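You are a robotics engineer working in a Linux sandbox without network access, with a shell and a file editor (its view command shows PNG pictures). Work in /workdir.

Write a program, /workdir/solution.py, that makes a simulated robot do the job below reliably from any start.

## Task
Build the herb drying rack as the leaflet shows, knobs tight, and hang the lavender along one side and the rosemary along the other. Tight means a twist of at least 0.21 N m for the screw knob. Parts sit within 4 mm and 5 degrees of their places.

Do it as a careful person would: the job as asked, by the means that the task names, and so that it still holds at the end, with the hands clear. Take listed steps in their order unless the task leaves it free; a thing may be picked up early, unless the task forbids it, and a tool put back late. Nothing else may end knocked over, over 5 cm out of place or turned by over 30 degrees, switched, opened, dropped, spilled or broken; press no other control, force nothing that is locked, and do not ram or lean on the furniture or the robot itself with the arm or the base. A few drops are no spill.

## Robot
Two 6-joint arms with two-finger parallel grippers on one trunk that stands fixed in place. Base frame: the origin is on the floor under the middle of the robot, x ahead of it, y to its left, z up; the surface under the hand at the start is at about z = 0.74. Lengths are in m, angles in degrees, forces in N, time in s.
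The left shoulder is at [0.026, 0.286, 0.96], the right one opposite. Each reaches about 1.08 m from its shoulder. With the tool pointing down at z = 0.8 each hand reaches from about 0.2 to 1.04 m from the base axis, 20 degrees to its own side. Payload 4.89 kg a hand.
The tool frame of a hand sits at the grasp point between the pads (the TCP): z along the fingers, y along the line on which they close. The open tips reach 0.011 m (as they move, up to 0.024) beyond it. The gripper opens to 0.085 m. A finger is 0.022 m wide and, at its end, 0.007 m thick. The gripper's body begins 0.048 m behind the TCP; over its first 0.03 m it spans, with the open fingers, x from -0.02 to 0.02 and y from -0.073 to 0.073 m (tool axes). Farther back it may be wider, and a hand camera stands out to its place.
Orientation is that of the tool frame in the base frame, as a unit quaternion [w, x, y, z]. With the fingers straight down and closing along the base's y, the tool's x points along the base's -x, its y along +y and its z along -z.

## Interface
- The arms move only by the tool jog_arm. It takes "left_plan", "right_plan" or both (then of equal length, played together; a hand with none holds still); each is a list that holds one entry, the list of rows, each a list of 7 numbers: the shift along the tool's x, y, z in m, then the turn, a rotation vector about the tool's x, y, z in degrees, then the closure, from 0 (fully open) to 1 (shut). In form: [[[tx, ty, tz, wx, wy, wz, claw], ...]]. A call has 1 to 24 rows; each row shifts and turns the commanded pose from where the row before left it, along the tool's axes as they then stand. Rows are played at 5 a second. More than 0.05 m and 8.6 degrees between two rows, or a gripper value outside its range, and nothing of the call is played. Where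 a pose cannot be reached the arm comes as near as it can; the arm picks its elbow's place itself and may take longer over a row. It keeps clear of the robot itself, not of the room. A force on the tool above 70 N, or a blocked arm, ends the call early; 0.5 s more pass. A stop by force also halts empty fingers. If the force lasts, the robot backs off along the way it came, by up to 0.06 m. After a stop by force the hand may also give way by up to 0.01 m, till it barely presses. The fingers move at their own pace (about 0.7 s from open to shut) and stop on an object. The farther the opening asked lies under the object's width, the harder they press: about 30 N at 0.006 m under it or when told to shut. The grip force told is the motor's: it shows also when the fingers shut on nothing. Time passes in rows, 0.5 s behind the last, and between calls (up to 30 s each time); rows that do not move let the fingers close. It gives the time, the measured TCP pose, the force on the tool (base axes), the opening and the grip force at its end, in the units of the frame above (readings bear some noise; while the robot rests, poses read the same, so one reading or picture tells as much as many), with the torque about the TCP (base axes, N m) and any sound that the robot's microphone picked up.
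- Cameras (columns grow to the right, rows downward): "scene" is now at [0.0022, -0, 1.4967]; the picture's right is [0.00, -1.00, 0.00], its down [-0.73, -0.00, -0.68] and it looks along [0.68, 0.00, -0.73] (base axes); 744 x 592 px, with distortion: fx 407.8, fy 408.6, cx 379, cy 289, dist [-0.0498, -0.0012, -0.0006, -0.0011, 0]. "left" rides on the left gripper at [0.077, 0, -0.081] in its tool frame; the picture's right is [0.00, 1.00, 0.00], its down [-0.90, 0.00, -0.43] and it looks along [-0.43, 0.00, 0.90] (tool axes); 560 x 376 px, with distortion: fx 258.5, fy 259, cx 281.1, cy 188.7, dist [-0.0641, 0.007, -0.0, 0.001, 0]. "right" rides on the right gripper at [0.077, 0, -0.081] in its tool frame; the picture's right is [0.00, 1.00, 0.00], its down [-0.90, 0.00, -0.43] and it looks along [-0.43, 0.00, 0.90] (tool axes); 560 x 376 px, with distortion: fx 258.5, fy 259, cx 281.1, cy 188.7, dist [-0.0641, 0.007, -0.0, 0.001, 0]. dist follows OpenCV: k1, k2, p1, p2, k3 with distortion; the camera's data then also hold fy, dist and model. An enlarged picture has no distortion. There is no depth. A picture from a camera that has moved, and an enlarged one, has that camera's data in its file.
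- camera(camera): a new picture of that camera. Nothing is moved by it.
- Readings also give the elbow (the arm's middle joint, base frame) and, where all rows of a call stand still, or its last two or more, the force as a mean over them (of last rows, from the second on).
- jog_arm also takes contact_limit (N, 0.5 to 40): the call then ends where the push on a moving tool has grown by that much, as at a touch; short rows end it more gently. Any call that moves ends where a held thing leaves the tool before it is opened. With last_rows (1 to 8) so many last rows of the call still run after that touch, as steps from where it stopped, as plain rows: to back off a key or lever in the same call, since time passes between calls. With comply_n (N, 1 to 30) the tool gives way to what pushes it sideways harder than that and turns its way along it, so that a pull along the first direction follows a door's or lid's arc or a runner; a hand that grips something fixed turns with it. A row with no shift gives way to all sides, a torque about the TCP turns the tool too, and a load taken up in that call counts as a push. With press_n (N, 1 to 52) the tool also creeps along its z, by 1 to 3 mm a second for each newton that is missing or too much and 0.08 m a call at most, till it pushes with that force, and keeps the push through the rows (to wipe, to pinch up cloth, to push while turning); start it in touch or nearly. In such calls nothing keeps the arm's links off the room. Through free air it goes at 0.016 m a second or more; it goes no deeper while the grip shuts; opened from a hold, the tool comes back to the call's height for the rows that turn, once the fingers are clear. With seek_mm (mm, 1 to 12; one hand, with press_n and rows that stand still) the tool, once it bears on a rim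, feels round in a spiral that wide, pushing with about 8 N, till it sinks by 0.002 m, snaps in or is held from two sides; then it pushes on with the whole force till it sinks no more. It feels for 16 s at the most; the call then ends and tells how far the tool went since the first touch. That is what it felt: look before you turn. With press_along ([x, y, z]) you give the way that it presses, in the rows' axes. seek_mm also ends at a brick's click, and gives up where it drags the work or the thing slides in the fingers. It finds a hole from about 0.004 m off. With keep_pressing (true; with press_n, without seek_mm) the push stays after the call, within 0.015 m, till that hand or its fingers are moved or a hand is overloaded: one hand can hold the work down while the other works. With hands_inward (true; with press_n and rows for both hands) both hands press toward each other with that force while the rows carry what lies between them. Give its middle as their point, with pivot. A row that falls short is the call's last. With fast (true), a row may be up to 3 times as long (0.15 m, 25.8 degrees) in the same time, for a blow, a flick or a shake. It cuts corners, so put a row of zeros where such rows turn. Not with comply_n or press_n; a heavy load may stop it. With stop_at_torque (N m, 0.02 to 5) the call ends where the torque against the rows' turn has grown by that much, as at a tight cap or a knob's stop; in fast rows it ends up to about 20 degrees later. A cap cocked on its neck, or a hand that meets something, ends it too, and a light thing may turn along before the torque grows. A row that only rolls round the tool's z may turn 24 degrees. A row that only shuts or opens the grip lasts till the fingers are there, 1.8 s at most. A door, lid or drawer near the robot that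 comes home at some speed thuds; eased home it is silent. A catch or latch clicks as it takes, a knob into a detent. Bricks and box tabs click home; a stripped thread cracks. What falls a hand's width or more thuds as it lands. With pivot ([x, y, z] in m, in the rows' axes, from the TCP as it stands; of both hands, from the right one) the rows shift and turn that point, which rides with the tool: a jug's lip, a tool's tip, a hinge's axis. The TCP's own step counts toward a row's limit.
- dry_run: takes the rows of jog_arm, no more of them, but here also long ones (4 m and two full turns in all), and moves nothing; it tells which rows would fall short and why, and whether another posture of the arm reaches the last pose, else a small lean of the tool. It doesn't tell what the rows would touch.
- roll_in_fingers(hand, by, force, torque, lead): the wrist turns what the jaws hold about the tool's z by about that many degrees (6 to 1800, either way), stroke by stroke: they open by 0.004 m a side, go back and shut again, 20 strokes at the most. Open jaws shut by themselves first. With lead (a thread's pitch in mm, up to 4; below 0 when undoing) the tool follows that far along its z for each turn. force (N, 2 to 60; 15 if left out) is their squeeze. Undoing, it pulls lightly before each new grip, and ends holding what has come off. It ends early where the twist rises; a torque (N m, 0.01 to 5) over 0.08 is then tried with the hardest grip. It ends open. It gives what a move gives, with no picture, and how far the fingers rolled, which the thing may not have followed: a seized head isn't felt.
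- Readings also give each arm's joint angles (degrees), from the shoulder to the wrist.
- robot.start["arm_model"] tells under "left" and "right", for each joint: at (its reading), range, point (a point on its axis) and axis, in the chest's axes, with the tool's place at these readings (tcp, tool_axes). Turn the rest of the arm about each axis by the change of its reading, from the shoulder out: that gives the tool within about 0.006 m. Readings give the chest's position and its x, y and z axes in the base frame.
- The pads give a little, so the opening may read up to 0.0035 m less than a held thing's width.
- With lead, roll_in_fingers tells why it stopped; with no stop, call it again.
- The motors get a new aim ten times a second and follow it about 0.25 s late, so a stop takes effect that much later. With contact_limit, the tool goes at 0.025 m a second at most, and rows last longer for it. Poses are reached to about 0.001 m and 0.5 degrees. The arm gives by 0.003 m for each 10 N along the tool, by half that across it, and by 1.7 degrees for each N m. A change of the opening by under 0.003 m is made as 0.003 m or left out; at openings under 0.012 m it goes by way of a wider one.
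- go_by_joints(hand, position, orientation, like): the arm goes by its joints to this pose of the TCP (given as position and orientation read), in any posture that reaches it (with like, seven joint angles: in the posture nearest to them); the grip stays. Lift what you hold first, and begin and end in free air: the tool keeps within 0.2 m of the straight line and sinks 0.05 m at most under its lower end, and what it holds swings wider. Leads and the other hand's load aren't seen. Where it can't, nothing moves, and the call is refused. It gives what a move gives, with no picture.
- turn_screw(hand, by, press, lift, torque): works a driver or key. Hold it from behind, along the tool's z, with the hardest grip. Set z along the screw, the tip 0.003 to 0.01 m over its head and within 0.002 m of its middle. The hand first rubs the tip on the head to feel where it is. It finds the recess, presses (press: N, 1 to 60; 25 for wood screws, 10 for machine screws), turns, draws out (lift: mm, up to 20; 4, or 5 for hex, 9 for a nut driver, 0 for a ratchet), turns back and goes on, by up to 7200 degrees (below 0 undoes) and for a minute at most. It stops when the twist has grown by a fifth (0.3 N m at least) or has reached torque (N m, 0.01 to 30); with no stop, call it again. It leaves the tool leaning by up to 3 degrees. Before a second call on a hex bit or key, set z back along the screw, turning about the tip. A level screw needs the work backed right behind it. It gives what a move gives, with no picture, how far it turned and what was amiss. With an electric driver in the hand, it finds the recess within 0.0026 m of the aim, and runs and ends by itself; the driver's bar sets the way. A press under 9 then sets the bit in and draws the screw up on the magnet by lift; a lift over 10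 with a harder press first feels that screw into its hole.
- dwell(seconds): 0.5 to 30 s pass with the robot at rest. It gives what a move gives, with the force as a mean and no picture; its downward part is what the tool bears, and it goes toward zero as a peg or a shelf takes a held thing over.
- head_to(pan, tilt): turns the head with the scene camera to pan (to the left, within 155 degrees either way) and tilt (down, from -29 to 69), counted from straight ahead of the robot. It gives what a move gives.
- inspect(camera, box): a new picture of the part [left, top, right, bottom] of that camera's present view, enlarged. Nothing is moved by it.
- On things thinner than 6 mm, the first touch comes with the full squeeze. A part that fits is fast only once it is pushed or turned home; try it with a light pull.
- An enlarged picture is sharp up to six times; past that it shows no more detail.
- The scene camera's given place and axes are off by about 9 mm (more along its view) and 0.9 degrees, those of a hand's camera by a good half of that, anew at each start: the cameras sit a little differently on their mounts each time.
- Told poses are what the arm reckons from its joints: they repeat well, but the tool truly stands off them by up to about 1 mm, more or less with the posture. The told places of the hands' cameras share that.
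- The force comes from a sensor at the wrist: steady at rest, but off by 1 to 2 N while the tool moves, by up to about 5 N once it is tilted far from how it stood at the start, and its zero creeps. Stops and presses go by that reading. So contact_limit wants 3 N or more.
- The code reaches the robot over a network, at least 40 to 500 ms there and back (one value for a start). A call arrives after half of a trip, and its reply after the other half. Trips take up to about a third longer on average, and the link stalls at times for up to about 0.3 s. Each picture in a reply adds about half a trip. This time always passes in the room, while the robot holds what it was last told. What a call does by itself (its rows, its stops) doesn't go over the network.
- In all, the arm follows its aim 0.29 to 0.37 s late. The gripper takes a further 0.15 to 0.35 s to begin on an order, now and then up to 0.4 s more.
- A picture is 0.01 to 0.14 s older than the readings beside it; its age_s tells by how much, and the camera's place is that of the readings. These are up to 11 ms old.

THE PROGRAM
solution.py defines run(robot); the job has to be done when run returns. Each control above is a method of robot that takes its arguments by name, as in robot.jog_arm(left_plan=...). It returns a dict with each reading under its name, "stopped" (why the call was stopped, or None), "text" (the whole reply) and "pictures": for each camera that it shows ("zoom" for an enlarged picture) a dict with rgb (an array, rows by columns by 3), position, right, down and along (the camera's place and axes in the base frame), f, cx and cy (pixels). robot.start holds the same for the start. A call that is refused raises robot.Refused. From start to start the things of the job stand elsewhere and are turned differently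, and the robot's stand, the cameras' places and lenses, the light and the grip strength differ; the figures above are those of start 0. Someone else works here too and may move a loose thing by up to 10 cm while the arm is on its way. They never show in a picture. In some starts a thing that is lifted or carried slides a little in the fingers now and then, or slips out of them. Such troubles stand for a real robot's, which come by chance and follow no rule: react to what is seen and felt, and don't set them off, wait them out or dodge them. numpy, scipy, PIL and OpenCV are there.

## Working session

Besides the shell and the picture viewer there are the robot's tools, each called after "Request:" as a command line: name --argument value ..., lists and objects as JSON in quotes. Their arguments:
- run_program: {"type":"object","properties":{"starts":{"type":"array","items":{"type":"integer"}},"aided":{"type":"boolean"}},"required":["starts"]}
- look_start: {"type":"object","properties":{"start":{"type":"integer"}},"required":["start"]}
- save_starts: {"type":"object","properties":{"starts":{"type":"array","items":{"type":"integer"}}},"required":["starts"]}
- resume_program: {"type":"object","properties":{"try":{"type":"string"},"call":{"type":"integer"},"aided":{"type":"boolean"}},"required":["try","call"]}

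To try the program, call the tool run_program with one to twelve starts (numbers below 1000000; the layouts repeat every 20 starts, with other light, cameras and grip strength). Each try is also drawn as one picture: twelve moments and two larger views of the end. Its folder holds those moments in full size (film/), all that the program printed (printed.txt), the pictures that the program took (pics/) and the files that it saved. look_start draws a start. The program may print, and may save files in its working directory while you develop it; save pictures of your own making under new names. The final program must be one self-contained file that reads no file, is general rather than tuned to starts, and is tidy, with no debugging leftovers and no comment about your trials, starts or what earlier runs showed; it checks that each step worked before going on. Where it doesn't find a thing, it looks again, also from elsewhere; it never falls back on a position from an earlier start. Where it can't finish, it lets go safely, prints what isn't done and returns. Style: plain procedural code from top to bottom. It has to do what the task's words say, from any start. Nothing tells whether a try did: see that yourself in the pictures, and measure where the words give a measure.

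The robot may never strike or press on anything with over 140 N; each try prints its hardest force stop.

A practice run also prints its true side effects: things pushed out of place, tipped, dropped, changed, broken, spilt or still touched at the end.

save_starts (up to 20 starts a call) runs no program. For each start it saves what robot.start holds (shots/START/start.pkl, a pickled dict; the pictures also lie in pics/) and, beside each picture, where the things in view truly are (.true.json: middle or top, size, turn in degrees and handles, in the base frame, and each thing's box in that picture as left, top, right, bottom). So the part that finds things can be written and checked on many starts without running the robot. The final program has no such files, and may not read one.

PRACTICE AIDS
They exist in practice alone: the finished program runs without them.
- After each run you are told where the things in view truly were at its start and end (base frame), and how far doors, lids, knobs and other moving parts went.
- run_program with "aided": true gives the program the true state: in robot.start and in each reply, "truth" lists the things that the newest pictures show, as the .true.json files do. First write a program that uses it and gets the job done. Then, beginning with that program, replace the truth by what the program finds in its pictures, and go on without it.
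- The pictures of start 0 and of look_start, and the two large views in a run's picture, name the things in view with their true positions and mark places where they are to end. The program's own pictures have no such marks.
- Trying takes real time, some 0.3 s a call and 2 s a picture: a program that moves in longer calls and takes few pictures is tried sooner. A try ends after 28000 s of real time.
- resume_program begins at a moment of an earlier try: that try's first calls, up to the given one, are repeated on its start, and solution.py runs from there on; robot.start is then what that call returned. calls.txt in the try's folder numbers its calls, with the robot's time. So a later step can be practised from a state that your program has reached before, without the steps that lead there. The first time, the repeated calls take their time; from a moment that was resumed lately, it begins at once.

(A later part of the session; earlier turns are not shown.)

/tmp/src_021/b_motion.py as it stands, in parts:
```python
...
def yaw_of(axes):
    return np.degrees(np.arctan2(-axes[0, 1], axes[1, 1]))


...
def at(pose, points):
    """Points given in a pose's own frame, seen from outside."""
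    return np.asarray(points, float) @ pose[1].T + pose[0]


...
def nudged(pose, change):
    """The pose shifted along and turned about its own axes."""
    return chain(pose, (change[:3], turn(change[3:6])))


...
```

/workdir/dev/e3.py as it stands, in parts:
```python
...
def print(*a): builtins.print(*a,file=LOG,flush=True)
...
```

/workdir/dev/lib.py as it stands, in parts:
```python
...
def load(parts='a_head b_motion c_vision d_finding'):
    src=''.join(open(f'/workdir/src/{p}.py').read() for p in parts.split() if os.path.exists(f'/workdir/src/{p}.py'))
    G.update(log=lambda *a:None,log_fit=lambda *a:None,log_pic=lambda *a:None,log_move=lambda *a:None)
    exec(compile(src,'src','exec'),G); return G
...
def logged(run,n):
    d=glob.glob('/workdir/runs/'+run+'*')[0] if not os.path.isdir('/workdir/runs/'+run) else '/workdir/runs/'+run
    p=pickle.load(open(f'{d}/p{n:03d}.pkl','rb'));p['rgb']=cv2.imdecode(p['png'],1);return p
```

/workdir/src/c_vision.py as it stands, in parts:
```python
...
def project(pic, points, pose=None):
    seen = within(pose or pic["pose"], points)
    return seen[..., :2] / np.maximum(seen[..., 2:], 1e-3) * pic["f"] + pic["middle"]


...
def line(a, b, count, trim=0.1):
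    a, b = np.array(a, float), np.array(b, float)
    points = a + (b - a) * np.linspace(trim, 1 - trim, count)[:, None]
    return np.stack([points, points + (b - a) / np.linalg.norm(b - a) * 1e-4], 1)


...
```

Request:
resume_program --try "021_start70" --call 90 --aided true

```text
start 70: the program ran to its end; ended at 1083 s after 416 calls; force stops 0; side effects: herb rack leaflet is still touched; picture: runs/028_start70/film.png
truly, at the start (base frame, m): herb rack base middle [0.823, 0.14, 0.755], turned -95.0 degrees; rack post middle [0.899, 0.44, 0.848], turned -90.0 degrees; bud dish middle [0.662, 0.401, 0.753], turned -90.0 degrees; rack post middle [0.899, 0.365, 0.848], turned -90.0 degrees; bud dish middle [0.752, 0.401, 0.753], turned -90.0 degrees; slotted rail middle [0.774, 0.513, 0.75], turned 0.0 degrees; lavender bunch middle [0.682, -0.106, 0.756], turned -91.0 degrees; lavender bunch middle [0.682, -0.162, 0.756], turned -91.0 degrees; lavender bunch middle [0.682, -0.218, 0.756], turned -91.0 degrees; lavender bunch middle [0.682, -0.274, 0.756], turned -91.0 degrees; rosemary bunch middle [0.852, -0.106, 0.756], turned -91.0 degrees; rosemary bunch middle [0.852, -0.162, 0.756], turned -91.0 degrees; rosemary bunch middle [0.852, -0.218, 0.756], turned -91.0 degrees; rosemary bunch middle [0.852, -0.274, 0.756], turned -91.0 degrees; screw knob middle [0.821, 0.408, 0.754], turned -99.0 degrees; screw knob middle [0.831, 0.365, 0.754], turned 90.0 degrees
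truly, at the end (base frame, m): herb rack base middle [0.765, 0.141, 0.755], turned -95.0 degrees; rack post middle [0.776, 0.266, 0.851], turned -95.0 degrees; bud dish middle [0.76, 0.086, 0.774], turned -95.0 degrees; rack post middle [0.754, 0.015, 0.851], turned -95.0 degrees; bud dish middle [0.77, 0.195, 0.774], turned -95.0 degrees; slotted rail middle [0.766, 0.141, 0.938], turned -95.0 degrees; lavender bunch middle [0.682, -0.106, 0.756], turned -91.0 degrees; lavender bunch middle [0.682, -0.162, 0.756], turned -91.0 degrees; lavender bunch middle [0.681, -0.218, 0.756], turned -91.0 degrees; lavender bunch middle [0.682, -0.274, 0.756], turned -91.0 degrees; rosemary bunch middle [0.852, -0.106, 0.756], turned -91.0 degrees; rosemary bunch middle [0.852, -0.162, 0.756], turned -91.0 degrees; rosemary bunch middle [0.852, -0.218, 0.756], turned -91.0 degrees; rosemary bunch middle [0.852, -0.274, 0.756], turned -91.0 degrees; screw knob middle [0.755, 0.094, 0.954], turned 160.0 degrees; screw knob middle [0.755, 0.05, 0.954], turned 12.0 degrees
knob tries 0 row 3 []
knob tries 0 row 3 [('knob', [866, 378, 754], 180)]
knob tries 0 row 3 [('knob', [863, 415, 754], 180), ('knob', [866, 378, 754], 180)]
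   the fingers met something on their way to the lying knob
   the knob had to be stood up first
knob tries 2 row 6 [('knob', [863, 415, 754], 180)]
   the knob had to be stood up first
knob tries 1 row 6 []
   the lying knob is no longer where it was seen
no loose lying knob can be found within reach
```

```bash
cd /workdir; grep -n "TROUBLE\|^==" runs/028_start70/log.txt | cut -c1-220 | head -40
```

```text
1:== knob 0 0
14:== knob 1 0
27:== knob 2 0
44:== knob 3 0
135:TROUBLE the fingers met something on their way to the lying knob
136:== knob 3 1
239:TROUBLE the knob had to be stood up first
240:== knob 3 2
252:== knob 4 0
345:TROUBLE the knob had to be stood up first
346:== knob 4 1
358:== knob 5 0
496:TROUBLE the lying knob is no longer where it was seen
497:== knob 5 1
```

View /workdir/runs/028_start70/film.png

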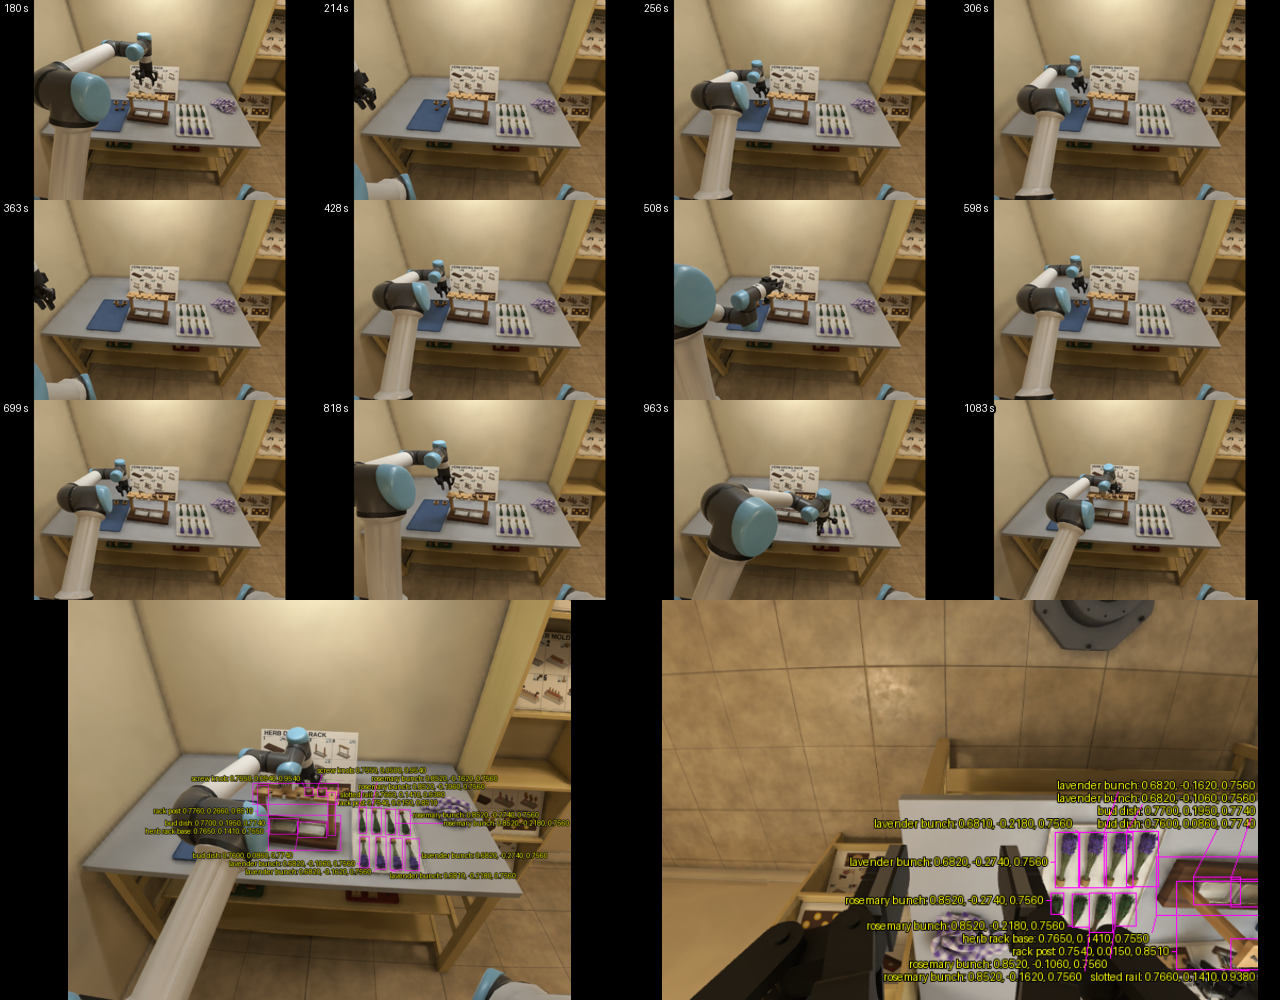

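```bash
cd /workdir; sed -n 120,135p runs/028_start70/log.txt | cut -c1-200; echo ....; sed -n 484,497p runs/028_start70/log.txt | cut -c1-200; echo ....; tail -14 runs/028_start70/log.txt | cut -c1-200; python3 - <<'E'
import pickle
S=pickle.load(open('/workdir/runs/021_start70/state_rail.pkl','rb'));print(S['tray'])
import json,glob
for f in glob.glob('/workdir/shots/10/*scene*.true.json')+glob.glob('/workdir/shots/10/pics/*scene*.true.json'):
    t=json.load(open(f)); t=t.get('things',t) if isinstance(t,dict) else t
    print([ (x['name'],x.get('centre'),x.get('size')) for x in t if 'bunch' not in x['name']][:12])
E
```

```text
  t=342 l p=[745.3 -56.2 913.6] z=[-0.1 -0.2] yaw=-96.4 F=[0.1, -1.1, -0.2] T=[0.18 0.02 0.  ] w=37.6 g=0  
pic 32 left f=231
spot lying knob [[0.203, 0.673, -0.141, 180.0], [0.187, 0.62, -0.066, 180.0], [0.184, 0.86, -0.086, 180.0], [0.181, 0.79, -0.146, 180.0], [0.176, 0.678, -0.071, 180.0], [0.176, 0.8, -0.081, 180.0]]
FIT [32] fallen_knob_outline sup=0.80 m=5 at=[ 668.1 -141.2  755.3] yaw=2.4 d=[ -1.2  -0.1 -13.3] [-177.6    0.    -1.3] err=[-187.4 -518.8    1.2] tilt=180
  t=346 l p=[ 630.8 -158.4  815.6] z=[-0.1  0.2] yaw=-154.9 F=[0.1, -0.9, -0.3] T=[0.14 0.03 0.01] w=37.6 g=0  
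pic 33 left f=231
spot lying knob [[0.205, 0.613, -0.206, 180.0], [0.204, 0.588, -0.139, 180.0], [0.178, 0.558, -0.149, 180.0], [0.171, 0.616, -0.261, 180.0], [0.169, 0.781, -0.269, 180.0], [0.168, 0.591, -0.216, 180.0
FIT [33] fallen_knob_outline sup=0.50 m=3 at=[ 593.3 -131.8  757.8] yaw=-157.1 d=[ 1.3 -7.  -3.3] [22.9  0.1  0. ] err=[-282.4 -513.9    3.8] tilt=180
FIT [33] fallen_knob_outline sup=0.83 m=4 at=[ 619.  -204.6  758.6] yaw=-151.8 d=[ 2.1 -1.6 -2.6] [28.2 -0.2 -0. ] err=[-256.3 -587.6    4.7] tilt=180
  t=353 l p=[ 622.9 -198.1  815.9] z=[-9.6 -5. ] yaw=8.1 F=[0.4, -0.4, -0.5] T=[ 0.06  0.08 -0.01] w=34.8 g=0  
  t=355 l p=[ 622.2 -202.9  803. ] z=[-10.8  -5.6] yaw=28.2 F=[0.2, -0.5, -0.1] T=[ 0.09  0.03 -0.01] w=34.8 g=0  
pic 34 left f=864
FIT [33, 34] fallen_knob_outline sup=0.44 m=-3 at=[ 618.4 -204.8  758.6] yaw=-151.1 d=[-0.1 -0.1 -0.5] [ 0.7  0.  -0. ] err=[-256.8 -587.8    4.6] tilt=180
  t=356 l p=[ 620.7 -203.6  797.2] z=[-10.7  -5.9] yaw=28.7 F=[0.3, -0.6, 0.7] T=[ 0.12  0.01 -0.01] w=34.8 g=0 {'contact_limit': 4.0} ['stopped in row 5 (left hand): the force on the tool changed by 
  t=357 l p=[ 622.3 -202.5  801.8] z=[-10.7  -5.8] yaw=28.2 F=[0.2, -0.5, -0.8] T=[ 0.06  0.06 -0.03] w=34.8 g=0  
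TROUBLE the fingers met something on their way to the lying knob
....
pic 117 left f=231
spot lying knob [[0.203, 0.663, -0.138, 180.0], [0.191, 0.776, -0.146, 180.0], [0.185, 0.873, -0.088, 180.0], [0.183, 0.636, -0.068, 180.0], [0.175, 0.768, -0.081, 180.0], [0.173, 0.696, -0.076, 180.0
FIT [117] fallen_knob_outline sup=0.75 m=3 at=[ 669.2 -129.4  755.2] yaw=-95.4 d=[-1.4 -8.8 -2.3] [84.6  0.2  0.2] err=[ -86.7 -189.8 -198.9] tilt=0
  t=856 l p=[ 685.7  -82.1 1007. ] z=[0.3 0.1] yaw=49.5 F=[0.8, 0.0, -1.2] T=[0.04 0.13 0.02] w=37.2 g=0  
  t=859 l p=[673.4 -88.6 813.7] z=[ 0.1 -0. ] yaw=84.4 F=[0.2, -0.7, -0.5] T=[0.13 0.02 0.01] w=37.2 g=0  
pic 118 left f=231
spot lying knob [[0.571, 0.704, -0.002, 180.0], [0.203, 0.637, -0.057, 180.0], [0.199, 0.712, -0.062, 180.0], [0.179, 0.714, -0.024, 180.0], [0.174, 0.637, -0.032, 180.0], [0.173, 0.757, -0.052, 180.0
FIT [118] fallen_knob_outline sup=0.75 m=4 at=[638.2 -65.4 756.8] yaw=81.4 d=[ 0.2  8.5 -7.1] [-98.6  -0.1   0.2] err=[-115.3 -105.  -197.2] tilt=0
  t=865 l p=[641.3 -71.7 813.4] z=[ 1.7 10.7] yaw=-78.8 F=[0.3, -0.5, -1.0] T=[0.16 0.05 0.02] w=37.2 g=0  
  t=866 l p=[637.2 -69.3 798.9] z=[ 1.7 11.8] yaw=-98.5 F=[-0.2, 0.2, -0.7] T=[0.02 0.   0.01] w=37.2 g=0  
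pic 119 left f=841
FIT [118, 119] fallen_knob_outline sup=0.18 m=-4 at=[638.3 -65.3 756.9] yaw=82.0 d=[ 0.1 -0.1 -0.1] [ 0.5 -0.1 -0. ] err=[-115.2 -104.9 -197.1] tilt=0
TROUBLE the lying knob is no longer where it was seen
== knob 5 1
....
FIT [154] fallen_knob_outline sup=0.29 m=-5 at=[823.  143.2 758.8] yaw=-96.2 d=[ 2.3 -5.4 -8.4] [83.8 -0.5 -0.4] err=[  66.9   38.7 -195. ] tilt=0
  t=1078 l p=[855.8  75.1 933.7] z=[ 1.  -0.4] yaw=-0.0 F=[0.6, 0.0, -1.0] T=[0.02 0.09 0.04] w=37.2 g=0  
  t=1079 l p=[856.1  75.2 896.7] z=[-0.  -0.1] yaw=0.1 F=[0.3, 0.4, -0.8] T=[-0.04  0.04  0.01] w=37.2 g=0  
pic 155 left f=231
spot lying knob [[0.204, 0.938, 0.117, 180.0], [0.201, 0.938, 0.017, 180.0], [0.167, 0.836, -0.023, 180.0], [0.167, 0.853, 0.17, 180.0], [0.167, 0.943, 0.142, 180.0], [0.167, 0.843, 0.06, 180.0]]
FIT [155] fallen_knob_outline sup=0.83 m=5 at=[946.5 122.7 756.5] yaw=177.0 d=[-0.  -5.2 -0.5] [-3.  -0.1 -0. ] err=[ 181.    29.2 -197.5] tilt=0
  t=1083 l p=[986.3 121.  817.2] z=[17.  -5.5] yaw=-3.9 F=[-0.2, -0.2, -0.1] T=[ 0.05 -0.02  0.07] w=37.2 g=0  
pic 156 left f=231
spot lying knob [[0.663, 0.994, 0.1, 180.0], [0.593, 0.994, 0.013, 180.0], [0.584, 0.994, 0.043, 180.0], [0.571, 0.994, 0.075, 180.0], [0.246, 0.979, -0.007, 180.0]]
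FIT [156] fallen_knob_outline sup=0.54 m=-1 at=[984.1  97.5 755.9] yaw=87.7 d=[ -0.6   2.7 -18.4] [-92.3   0.5  -0.6] err=[ 229.5   14.  -198.2] tilt=0
FIT [156] fallen_knob_outline sup=0.50 m=-3 at=[990.   85.  756.5] yaw=-86.0 d=[ -0.1  -9.8 -12.5] [94.  -0.6 -0.7] err=[ 235.7  -19.5 -197.4] tilt=0
FIT [156] fallen_knob_outline sup=0.56 m=-1 at=[992.3  50.8 756.2] yaw=-99.0 d=[ -0.3  -8.1 -10.1] [81.   0.8  0.7] err=[ 235.7   -9.6 -197.9] tilt=0
FIT [156] fallen_knob_outline sup=0.46 m=-2 at=[996.3  21.9 754.3] yaw=-109.5 d=[-2.3 -9.2 -6.2] [70.5 -0.4 -0.2] err=[ 237.8  -38.  -199.7] tilt=0
FIT [156] fallen_knob_outline sup=0.44 m=-2 at=[982.4  -0.8 757.5] yaw=-90.3 d=[ 1.  -6.5 -5.1] [89.7 -0.1 -0.1] err=[ 227.4  -61.3 -196.5] tilt=0
((array([0.79125001, 0.45124996, 0.        ]), array([[1., 0., 0.],
       [0., 1., 0.],
       [0., 0., 1.]])), array([ 0.17375001,  0.12874999, -0.0075    ]))
[('herb rack base', [0.823, 0.14, 0.755], [0.31, 0.12, 0.03]), ('rack post', [0.899, 0.44, 0.848], [0.022, 0.022, 0.209]), ('bud dish', [0.662, 0.401, 0.753], [0.1, 0.058, 0.018]), ('rack post', [0.899, 0.365, 0.848], [0.022, 0.022, 0.209]), ('bud dish', [0.752, 0.401, 0.753], [0.1, 0.058, 0.018]), ('slotted rail', [0.774, 0.513, 0.75], [0.284, 0.058, 0.012]), ('screw knob', [0.821, 0.408, 0.754], [0.028, 0.028, 0.021]), ('screw knob', [0.831, 0.365, 0.754], [0.028, 0.028, 0.021])]
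```

```bash
cd /workdir; cat dev/ov.py | head -40; python3 dev/ov.py /workdir/runs/028_start70 2 155r 156r 32r 118r; grep -n "LEAFLET" -r dev/*.py | head
```

```text
"""ov.py run cols n1 n2 ... : montage of pictures with their fits"""
import sys,pickle,cv2,numpy as np,glob,os
d=glob.glob('/workdir/runs/'+sys.argv[1]+'*')[0] if not os.path.isdir(sys.argv[1]) else sys.argv[1];cols=int(sys.argv[2]);fits={}
if os.path.exists(d+'/fits.pkl'):
  with open(d+'/fits.pkl','rb') as f:
    while True:
        try:
            for n,uv,g,s in pickle.load(f): fits.setdefault(n,[]).append((uv,g,s))
        except EOFError: break
ims=[]
for a in sys.argv[3:]:
    n=int(a.rstrip('r'));p=pickle.load(open(f'{d}/p{n:03d}.pkl','rb'));im=cv2.imdecode(p['png'],1)[...,::-1].copy()
    for uv,g,s in ([] if a.endswith('r') else fits.get(n,[])[-3:]):
        for q,a1,b in zip(uv,g,s):
            if np.abs(q).max()<3000: cv2.circle(im,(int(q[0]*16),int(q[1]*16)),16,(0,255,0) if a1 else (0,0,255) if b else (255,160,0),-1,cv2.LINE_AA,4)
    if im.shape[1]!=560: im=cv2.resize(im,(473,376),interpolation=cv2.INTER_AREA);im=np.pad(im,((0,0),(0,87),(0,0)))
    im=cv2.resize(im,(560,376));cv2.putText(im,str(n),(3,14),0,.5,(0,255,255),1);ims.append(im)
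while len(ims)%cols: ims.append(0*ims[0])
cv2.imwrite('/tmp/a.png',np.vstack([np.hstack(ims[i:i+cols]) for i in range(0,len(ims),cols)]))
```

View /tmp/a.png

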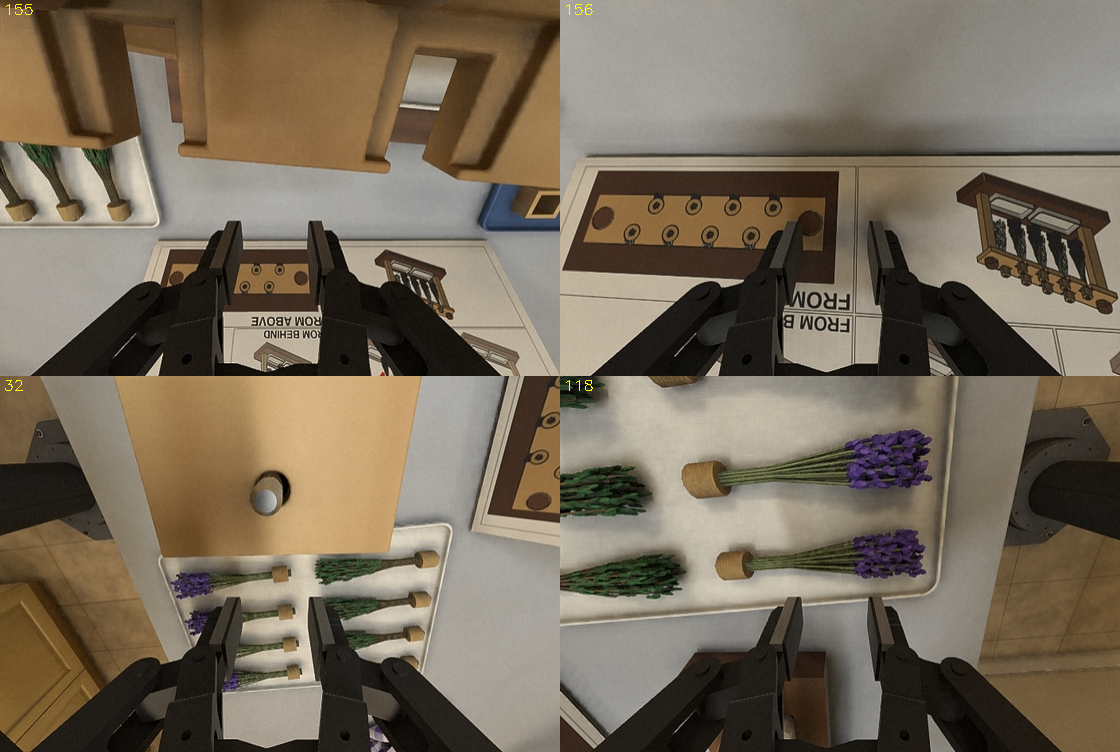

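```bash
cd /workdir; grep -B1 "FIT.*fallen" runs/028_start70/log.txt | awk '/^spot/{s=$4 $5 $6} /^FIT/{print s, $0}' | grep -E "sup=(0\.[789]|1\.)" | sed -e 's/fallen_knob_outline//' -e 's/d=.*err/err/' | cut -c1-140; cat dev/lib.py
```

```text
[[0.652,0.801,-0.005, FIT [31]  sup=0.74 m=-0 at=[750.4 -16.3 753.5] yaw=83.7 err=[-114.4 -383.9   -0.9] tilt=180
[[0.203,0.673,-0.141, FIT [32]  sup=0.80 m=5 at=[ 668.1 -141.2  755.3] yaw=2.4 err=[-187.4 -518.8    1.2] tilt=180
[[0.205,0.613,-0.206, FIT [33]  sup=0.83 m=4 at=[ 619.  -204.6  758.6] yaw=-151.8 err=[-256.3 -587.6    4.7] tilt=180
[[0.205,0.671,-0.14, FIT [51]  sup=0.75 m=4 at=[ 708.7 -201.   758.4] yaw=-152.0 err=[-166.6 -583.9    4.5] tilt=180
[[0.336,0.866,0.415, FIT [53]  sup=0.98 m=15 at=[857.8 371.7 753.9] yaw=34.5 err=[ 0.5 -0.3 -0.1] tilt=180
[[0.436,0.863,0.417, FIT [54]  sup=1.00 m=18 at=[866.6 379.1 745.9] yaw=-180.0 err=[0.6 0.9 2.4] tilt=180
[[0.452,0.867,0.417, FIT [55]  sup=1.00 m=16 at=[866.6 378.7 745.5] yaw=-180.0 err=[0.5 0.6 2. ] tilt=180
[[0.452,0.867,0.417, FIT [55, 56]  sup=0.87 m=16 at=[866.6 378.6 745.5] yaw=180.0 err=[0.4 0.6 2. ] tilt=180
[[0.452,0.867,0.417, FIT [57]  sup=0.76 m=9 at=[764.7 150.8 954.7] yaw=159.4 err=[-0.2 -0.5 -3.1] tilt=84
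[[0.452,0.867,0.417, FIT [57, 58]  sup=0.70 m=5 at=[764.7 150.9 954.5] yaw=158.9 err=[-0.1 -0.3 -3.4] tilt=84
[[0.454,0.867,0.416, FIT [80]  sup=0.93 m=12 at=[862.8 414.8 746.2] yaw=-180.0 err=[-0.3 -0.7  2.7] tilt=180
[[0.417,0.868,0.415, FIT [81]  sup=1.00 m=15 at=[863.5 414.9 745.8] yaw=-180.0 err=[ 0.4 -0.2  2.3] tilt=180
[[0.417,0.868,0.415, FIT [81, 82]  sup=0.80 m=11 at=[863.6 414.8 745. ] yaw=180.0 err=[ 0.4 -0.   1.5] tilt=180
[[0.417,0.868,0.415, FIT [83]  sup=0.80 m=9 at=[763.6 149.3 957.4] yaw=158.7 err=[-1.2  0.1 -0.3] tilt=90
[[0.556,0.826,0.285, FIT [106]  sup=0.82 m=6 at=[877.3 372.  760.2] yaw=1.6 err=[ 132.8  278.3 -193.8] tilt=0
[[0.424,0.747,0.29, FIT [107]  sup=0.71 m=2 at=[826.5 283.  755.9] yaw=-2.3 err=[  82.   188.6 -198. ] tilt=0
[[0.195,0.951,0.327, FIT [108]  sup=0.72 m=5 at=[826.6 276.5 757.3] yaw=84.9 err=[  72.6  193.  -196.8] tilt=0
[[0.557,0.731,0.287, FIT [113]  sup=0.76 m=-4 at=[728.5 228.1 759. ] yaw=-5.4 err=[ -16.   133.2 -194.6] tilt=0
[[0.569,0.803,-0.005, FIT [116]  sup=0.74 m=-0 at=[745.6 -15.7 756.6] yaw=83.0 err=[  -8.1  -55.2 -197.5] tilt=0
[[0.203,0.663,-0.138, FIT [117]  sup=0.75 m=3 at=[ 669.2 -129.4  755.2] yaw=-95.4 err=[ -86.7 -189.8 -198.9] tilt=0
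[[0.571,0.704,-0.002, FIT [118]  sup=0.75 m=4 at=[638.2 -65.4 756.8] yaw=81.4 err=[-115.3 -105.  -197.2] tilt=0
[[0.317,0.701,-0.003, FIT [136]  sup=0.75 m=3 at=[ 587.7 -119.5  757.2] yaw=-98.1 err=[-168.8 -179.9 -196.9] tilt=0
[[0.202,0.963,0.335, FIT [138]  sup=0.72 m=5 at=[825.9 275.4 759.2] yaw=85.1 err=[  71.8  191.9 -194.8] tilt=0
[[0.64,0.818,0.277, FIT [149]  sup=0.71 m=1 at=[971.3 337.4 756.5] yaw=-158.7 err=[ 206.5  239.6 -197.5] tilt=0
[[0.204,0.943,0.225, FIT [153]  sup=1.00 m=3 at=[942.9 227.8 756.3] yaw=-66.0 err=[ 192.2  124.2 -197.8] tilt=0
[[0.463,0.823,0.138, FIT [154]  sup=0.70 m=1 at=[983.2 260.6 752.1] yaw=27.9 err=[ 237.5  171.6 -201.8] tilt=0
[[0.204,0.938,0.117, FIT [155]  sup=0.83 m=5 at=[946.5 122.7 756.5] yaw=177.0 err=[ 181.    29.2 -197.5] tilt=0
import pickle,json,cv2,numpy as np,glob,sys,os
G={}
def load(parts='a_head b_motion c_vision d_finding'):
    src=''.join(open(f'/workdir/src/{p}.py').read() for p in parts.split() if os.path.exists(f'/workdir/src/{p}.py'))
    G.update(log=lambda *a:None,log_fit=lambda *a:None,log_pic=lambda *a:None,log_move=lambda *a:None)
    exec(compile(src,'src','exec'),G); return G
def shot(s,cam):
    st=pickle.load(open(f'/workdir/shots/{s}/start.pkl','rb'));p=st['pictures'][cam]
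    K=np.array([[p['f'],0,p['cx']],[0,p.get('fy',p['f']),p['cy']],[0,0,1]]);K2=K.copy();K2[1,1]=p['f']
    rgb=cv2.undistort(p['rgb'],K,np.array(p['dist']),None,K2)
    pose=(np.array(p['position']),np.array([p['right'],p['down'],p['along']]).T)
    return dict(camera=cam,told=pose,pose=pose,rgb=rgb,f=p['f'],middle=np.array([p['cx'],p['cy']])),json.load(open(f'/workdir/shots/{s}/pics/000_{cam}.true.json'))['things']
def logged(run,n):
    d=glob.glob('/workdir/runs/'+run+'*')[0] if not os.path.isdir('/workdir/runs/'+run) else '/workdir/runs/'+run
    p=pickle.load(open(f'{d}/p{n:03d}.pkl','rb'));p['rgb']=cv2.imdecode(p['png'],1);return p
```

```bash
cd /workdir; python3 dev/ov.py /workdir/runs/021_start70 1 1r; python3 - <<'E'
import pickle,cv2
p=pickle.load(open('/workdir/runs/021_start70/p001.pkl','rb'));im=cv2.imdecode(p['png'],1)[...,::-1];cv2.imwrite('/tmp/a.png',im);print(im.shape)
E
```

```text
(590, 744, 3)
```

View /tmp/a.png

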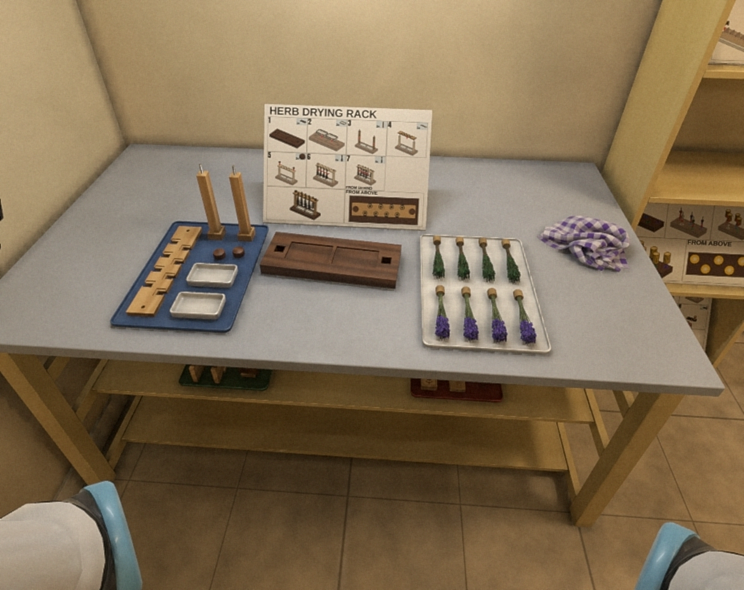

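```bash
cd /workdir/dev; python3 - <<'E'
import lib, numpy as np
G=lib.load(); globals().update(G)
p=lib.logged('021_start70',1)
def ray(p,u,v): return p['pose'][1]@np.r_[(np.array([u,v])-p['middle'])/p['f'],1]
def on(p,u,v,z):
    r=ray(p,u,v);return p['pose'][0]+r*(z-p['pose'][0][2])/r[2]
a,b=on(p,263,223,.74),on(p,427,228,.74);print(a,b,np.linalg.norm(a-b),on(p,220,224,.742))
for z in (.9,.95,1.0,1.05):
    c,d=on(p,265,104,z),on(p,433,109,z);print(z,c,d,np.linalg.norm(c-d))
q=lib.logged('028_start70',156);print(on(q,25,156,.74),on(q,555,153,.74))
# two-view: plan drawing's upper corners (far from foot)
q2=lib.logged('028_start70',155)
def tri(views):
    A=np.zeros((3,3));B=np.zeros(3)
    for p,u,v in views:
        r=ray(p,u,v);r/=np.linalg.norm(r);M=np.eye(3)-np.outer(r,r);A+=M;B+=M@p['pose'][0]
    return np.linalg.solve(A,B)
print(tri([(q,294,315),(p,345,190)]), tri([(q2,333,329),(p,345,190)]))
E
grep -h "^shift" /workdir/runs/021_*/log.txt | cut -c1-200 | head -12
```

```text
[0.97598089 0.34510172 0.74      ] [ 0.97770359 -0.08109016  0.74      ] 0.42619535949281495 [0.96344653 0.45457983 0.742     ]
0.9 [1.35437708 0.40679193 0.9       ] [ 1.34582259 -0.10122657  0.9       ] 0.5080905124753786
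0.95 [1.24473312 0.37401145 0.95      ] [ 1.23687673 -0.09254968  0.95      ] 0.4666272749631069
1.0 [1.13508916 0.34123098 1.        ] [ 1.12793087 -0.08387279  1.        ] 0.4251640374508351
1.05 [1.0254452  0.30845051 1.05      ] [ 1.018985   -0.07519591  1.05      ] 0.38370079993856326
[ 0.97718129 -0.08243475  0.74      ] [0.97881186 0.29003501 0.74      ]
[1.00254068 0.13038079 0.83401293] [0.99781397 0.12926287 0.83651577]
shift [0. 0. 0.] 0.7804838792202845 0.7804838792202845 [0.03145351 0.02058124 0.12347168] [0.03145351 0.02058124 0.12347168]
shift [0. 0. 0.] 0.7804838792202845 0.7804838792202845 [0.03145351 0.02058124 0.12347168] [0.03145351 0.02058124 0.12347168]
shift [0. 0. 0.] 0.7804838792202845 0.7804838792202845 [0.03145351 0.02058124 0.12347168] [0.03145351 0.02058124 0.12347168]
shift [-0.05  0.    0.  ] 0.8646704137657477 0.8274097473133749 [0.03189895 0.02193445 0.06202719] [0.02962857 0.02757892 0.01207876]
shift [0. 0. 0.] 0.8285674488271746 0.8285674488271746 [0.03009202 0.02680307 0.01316106] [0.03009202 0.02680307 0.01316106]
shift [0. 0. 0.] 0.8285674488271746 0.8285674488271746 [0.03009202 0.02680307 0.01316106] [0.03009202 0.02680307 0.01316106]
shift [-0.09  0.    0.  ] 0.9121920758286799 0.8297700944309377 [0.02791457 0.03148323 0.1086016 ] [0.02791457 0.03356294 0.0186016 ]
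shift [0. 0. 0.] 0.8294914739142414 0.8294914739142414 [0.02739267 0.03409056 0.01859953] [0.02739267 0.03409056 0.01859953]
shift [0. 0. 0.] 0.8294914739142414 0.8294914739142414 [0.02739267 0.03409056 0.01859953] [0.02739267 0.03409056 0.01859953]
shift [0. 0. 0.] 0.6903574440492196 0.6903574440492196 [0.02691766 0.0457405  0.11430251] [0.02691766 0.0457405  0.11430251]
shift [0. 0. 0.] 0.6903574440492196 0.6903574440492196 [0.02691766 0.0457405  0.11430251] [0.02691766 0.0457405  0.11430251]
shift [0. 0. 0.] 0.6903574440492196 0.6903574440492196 [0.02691766 0.0457405  0.11430251] [0.02691766 0.0457405  0.11430251]
```

```bash
cd /workdir/dev; cat > t26.py <<'E'
import lib, numpy as np, pickle, glob, cv2
G=lib.load(); globals().update(G)
tiles=[]
for d in sorted(glob.glob('/workdir/runs/021_start*')):
    St=pickle.load(open(d+'/state_ready.pkl','rb'));p=lib.logged(d.split('/')[-1],1);p['pose']=nudged(p['told'],St['error']['scene'])
    tray,half=St['tray'];im=p['rgb'][...,::-1].copy()
    for dx,z,c in((0.012,0,(0,0,255)),(0.012+0.26*0.29,0.29,(0,160,0))):
        a,b=project(p,at(tray,[(half[0]+dx,y,0.74+z) for y in(0,-0.7)]));cv2.line(im,tuple(a.astype(int)),tuple(b.astype(int)),c,1)
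    tiles.append(im[60:330,150:520]);print(d[-2:],tray[0].round(3),round(yaw_of(tray[1]),1),half.round(3))
cv2.imwrite('/tmp/a.png',np.vstack([np.hstack(tiles[k:k+4]) for k in range(0,12,4)]))
E
python3 t26.py
```

```text
55 [0.635 0.401 0.   ] 0.8 [ 0.177  0.13  -0.008]
57 [0.682 0.304 0.   ] 2.6 [ 0.178  0.13  -0.008]
58 [0.816 0.461 0.   ] -0.0 [ 0.181  0.131 -0.008]
63 [0.624 0.509 0.   ] 0.7 [ 0.177  0.132 -0.008]
65 [0.675 0.404 0.   ] -0.0 [ 0.172  0.126 -0.008]
66 [0.76  0.365 0.   ] -0.0 [ 0.18   0.13  -0.008]
67 [0.63  0.391 0.   ] -0.0 [ 0.175  0.131 -0.008]
68 [0.676 0.294 0.   ] 6.0 [ 0.176  0.13  -0.008]
69 [0.626 0.322 0.   ] 3.3 [ 0.177  0.13  -0.008]
70 [0.791 0.451 0.   ] -0.0 [ 0.174  0.129 -0.008]
71 [0.625 0.452 0.   ] -0.0 [ 0.175  0.125 -0.008]
72 [0.681 0.353 0.   ] -1.3 [ 0.175  0.128 -0.008]
```

View /tmp/a.png

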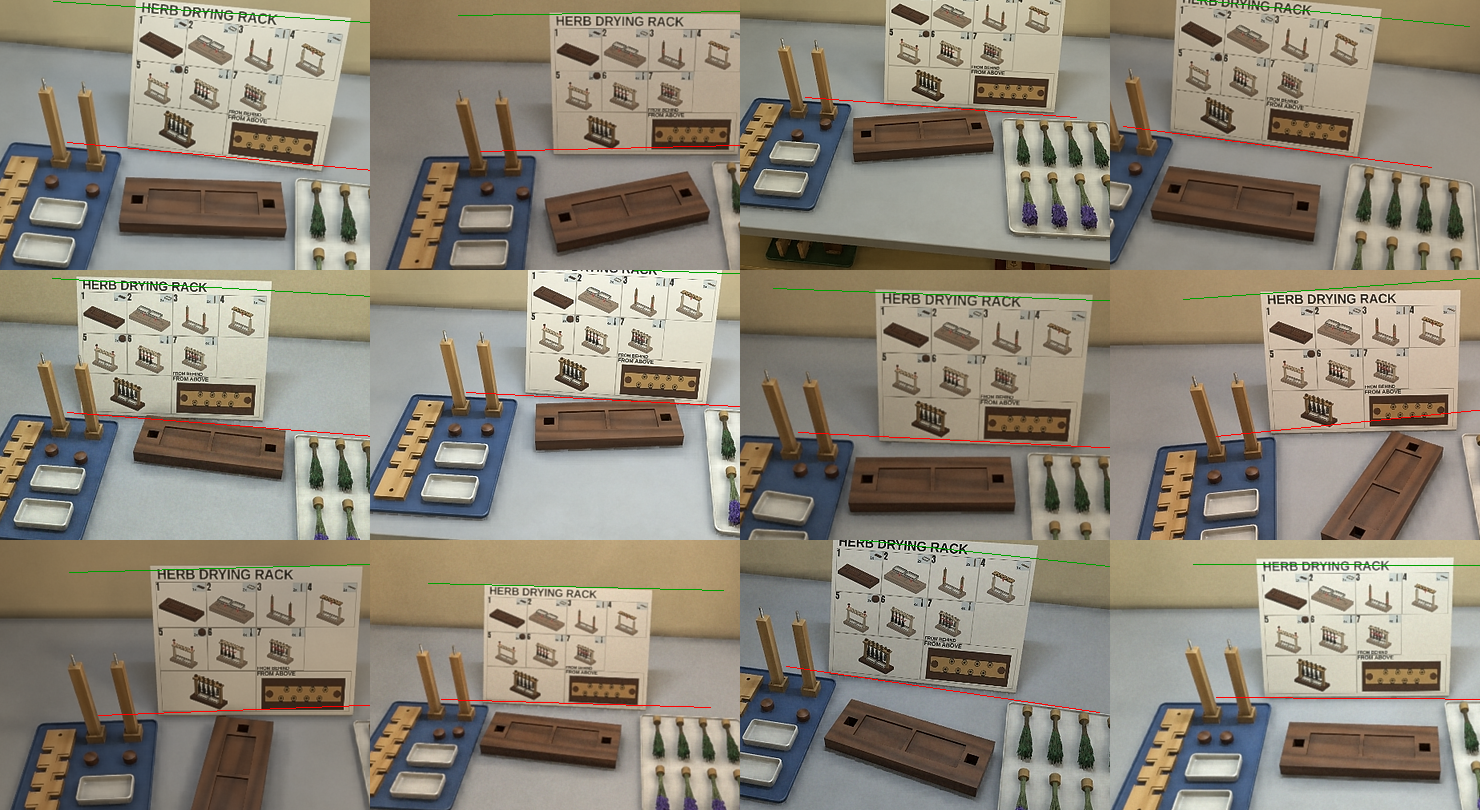

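```bash
cd /workdir; python3 - <<'E'
import json
for s in range(20):
    t=json.load(open(f'/workdir/shots/{s}/pics/000_scene.true.json'))['things']
    g=lambda n:[(x['centre'][:2],x.get('yaw',x.get('turn'))) for x in t if n in x['name']]
    print(s,'rail',g('rail'),'posts',g('post')[:1],'base',g('base'),'lav',g('lavender')[:1])
print(t[0].keys(),[x['name'] for x in t])
E
```

```text
0 rail [([0.664, 0.389], 1.0)] posts [([0.791, 0.318], -89.0)] base [([0.688, -0.029], -94.0)] lav [([0.58, -0.251], -94.0)]
1 rail [([0.618, 0.495], 1.0)] posts [([0.744, 0.424], -89.0)] base [([0.618, 0.085], -160.0)] lav [([0.532, -0.151], -94.0)]
2 rail [([0.568, 0.432], -1.0)] posts [([0.691, 0.357], -91.0)] base [([0.588, 0.047], -106.0)] lav [([0.487, -0.199], -93.0)]
3 rail [([0.618, 0.57], 0.0)] posts [([0.743, 0.497], -90.0)] base [([0.628, 0.193], -88.0)] lav [([0.531, -0.046], -93.0)]
4 rail [([0.673, 0.354], 1.0)] posts [([0.799, 0.282], -89.0)] base [([0.665, -0.088], 9.0)] lav [([0.585, -0.251], -95.0)]
5 rail [([0.668, 0.47], 0.0)] posts [([0.793, 0.397], -90.0)] base [([0.774, 0.061], -94.0)] lav [([0.58, -0.158], -91.0)]
6 rail [([0.715, 0.434], 1.0)] posts [([0.841, 0.362], -89.0)] base [([0.813, 0.031], -82.0)] lav [([0.634, -0.219], -92.0)]
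7 rail [([0.622, 0.453], 0.0)] posts [([0.747, 0.379], -90.0)] base [([0.673, 0.081], -86.0)] lav [([0.522, -0.15], -90.0)]
8 rail [([0.657, 0.354], 6.0)] posts [([0.789, 0.294], -84.0)] base [([0.669, -0.06], 152.0)] lav [([0.584, -0.268], -93.0)]
9 rail [([0.614, 0.385], 3.0)] posts [([0.742, 0.318], -87.0)] base [([0.618, 0.036], 172.0)] lav [([0.532, -0.256], -91.0)]
10 rail [([0.774, 0.513], 0.0)] posts [([0.899, 0.44], -90.0)] base [([0.823, 0.14], -95.0)] lav [([0.682, -0.106], -91.0)]
11 rail [([0.618, 0.52], 0.0)] posts [([0.743, 0.447], -90.0)] base [([0.624, 0.13], 79.0)] lav [([0.535, -0.091], -91.0)]
12 rail [([0.67, 0.418], -1.0)] posts [([0.794, 0.343], -91.0)] base [([0.688, 0.019], -93.0)] lav [([0.582, -0.206], -91.0)]
13 rail [([0.721, 0.455], -1.0)] posts [([0.845, 0.38], -91.0)] base [([0.735, 0.081], -84.0)] lav [([0.627, -0.145], -93.0)]
14 rail [([0.674, 0.553], -1.0)] posts [([0.797, 0.477], -91.0)] base [([0.665, 0.181], -94.0)] lav [([0.582, -0.056], -91.0)]
15 rail [([0.598, 0.458], -175.0)] posts [([0.746, 0.391], -88.0)] base [([0.662, 0.078], -83.0)] lav [([0.523, -0.143], -90.0)]
16 rail [([0.673, 0.521], 0.0)] posts [([0.799, 0.448], -90.0)] base [([0.711, 0.127], -88.0)] lav [([0.567, -0.106], -89.0)]
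17 rail [([0.664, 0.364], 3.0)] posts [([0.792, 0.297], -87.0)] base [([0.678, -0.025], -73.0)] lav [([0.582, -0.256], -91.0)]
18 rail [([0.768, 0.52], 0.0)] posts [([0.893, 0.447], -90.0)] base [([0.837, 0.138], -77.0)] lav [([0.671, -0.098], -88.0)]
19 rail [([0.568, 0.569], -1.0)] posts [([0.692, 0.493], -91.0)] base [([0.615, 0.18], -82.0)] lav [([0.479, -0.059], -92.0)]
dict_keys(['name', 'centre', 'size', 'yaw', 'tilt', 'foot_top_z', 'box']) ['herb rack base', 'rack post', 'bud dish', 'rack post', 'bud dish', 'slotted rail', 'lavender bunch', 'lavender bunch', 'lavender bunch', 'lavender bunch', 'rosemary bunch', 'rosemary bunch', 'rosemary bunch', 'rosemary bunch', 'screw knob', 'screw knob']
```

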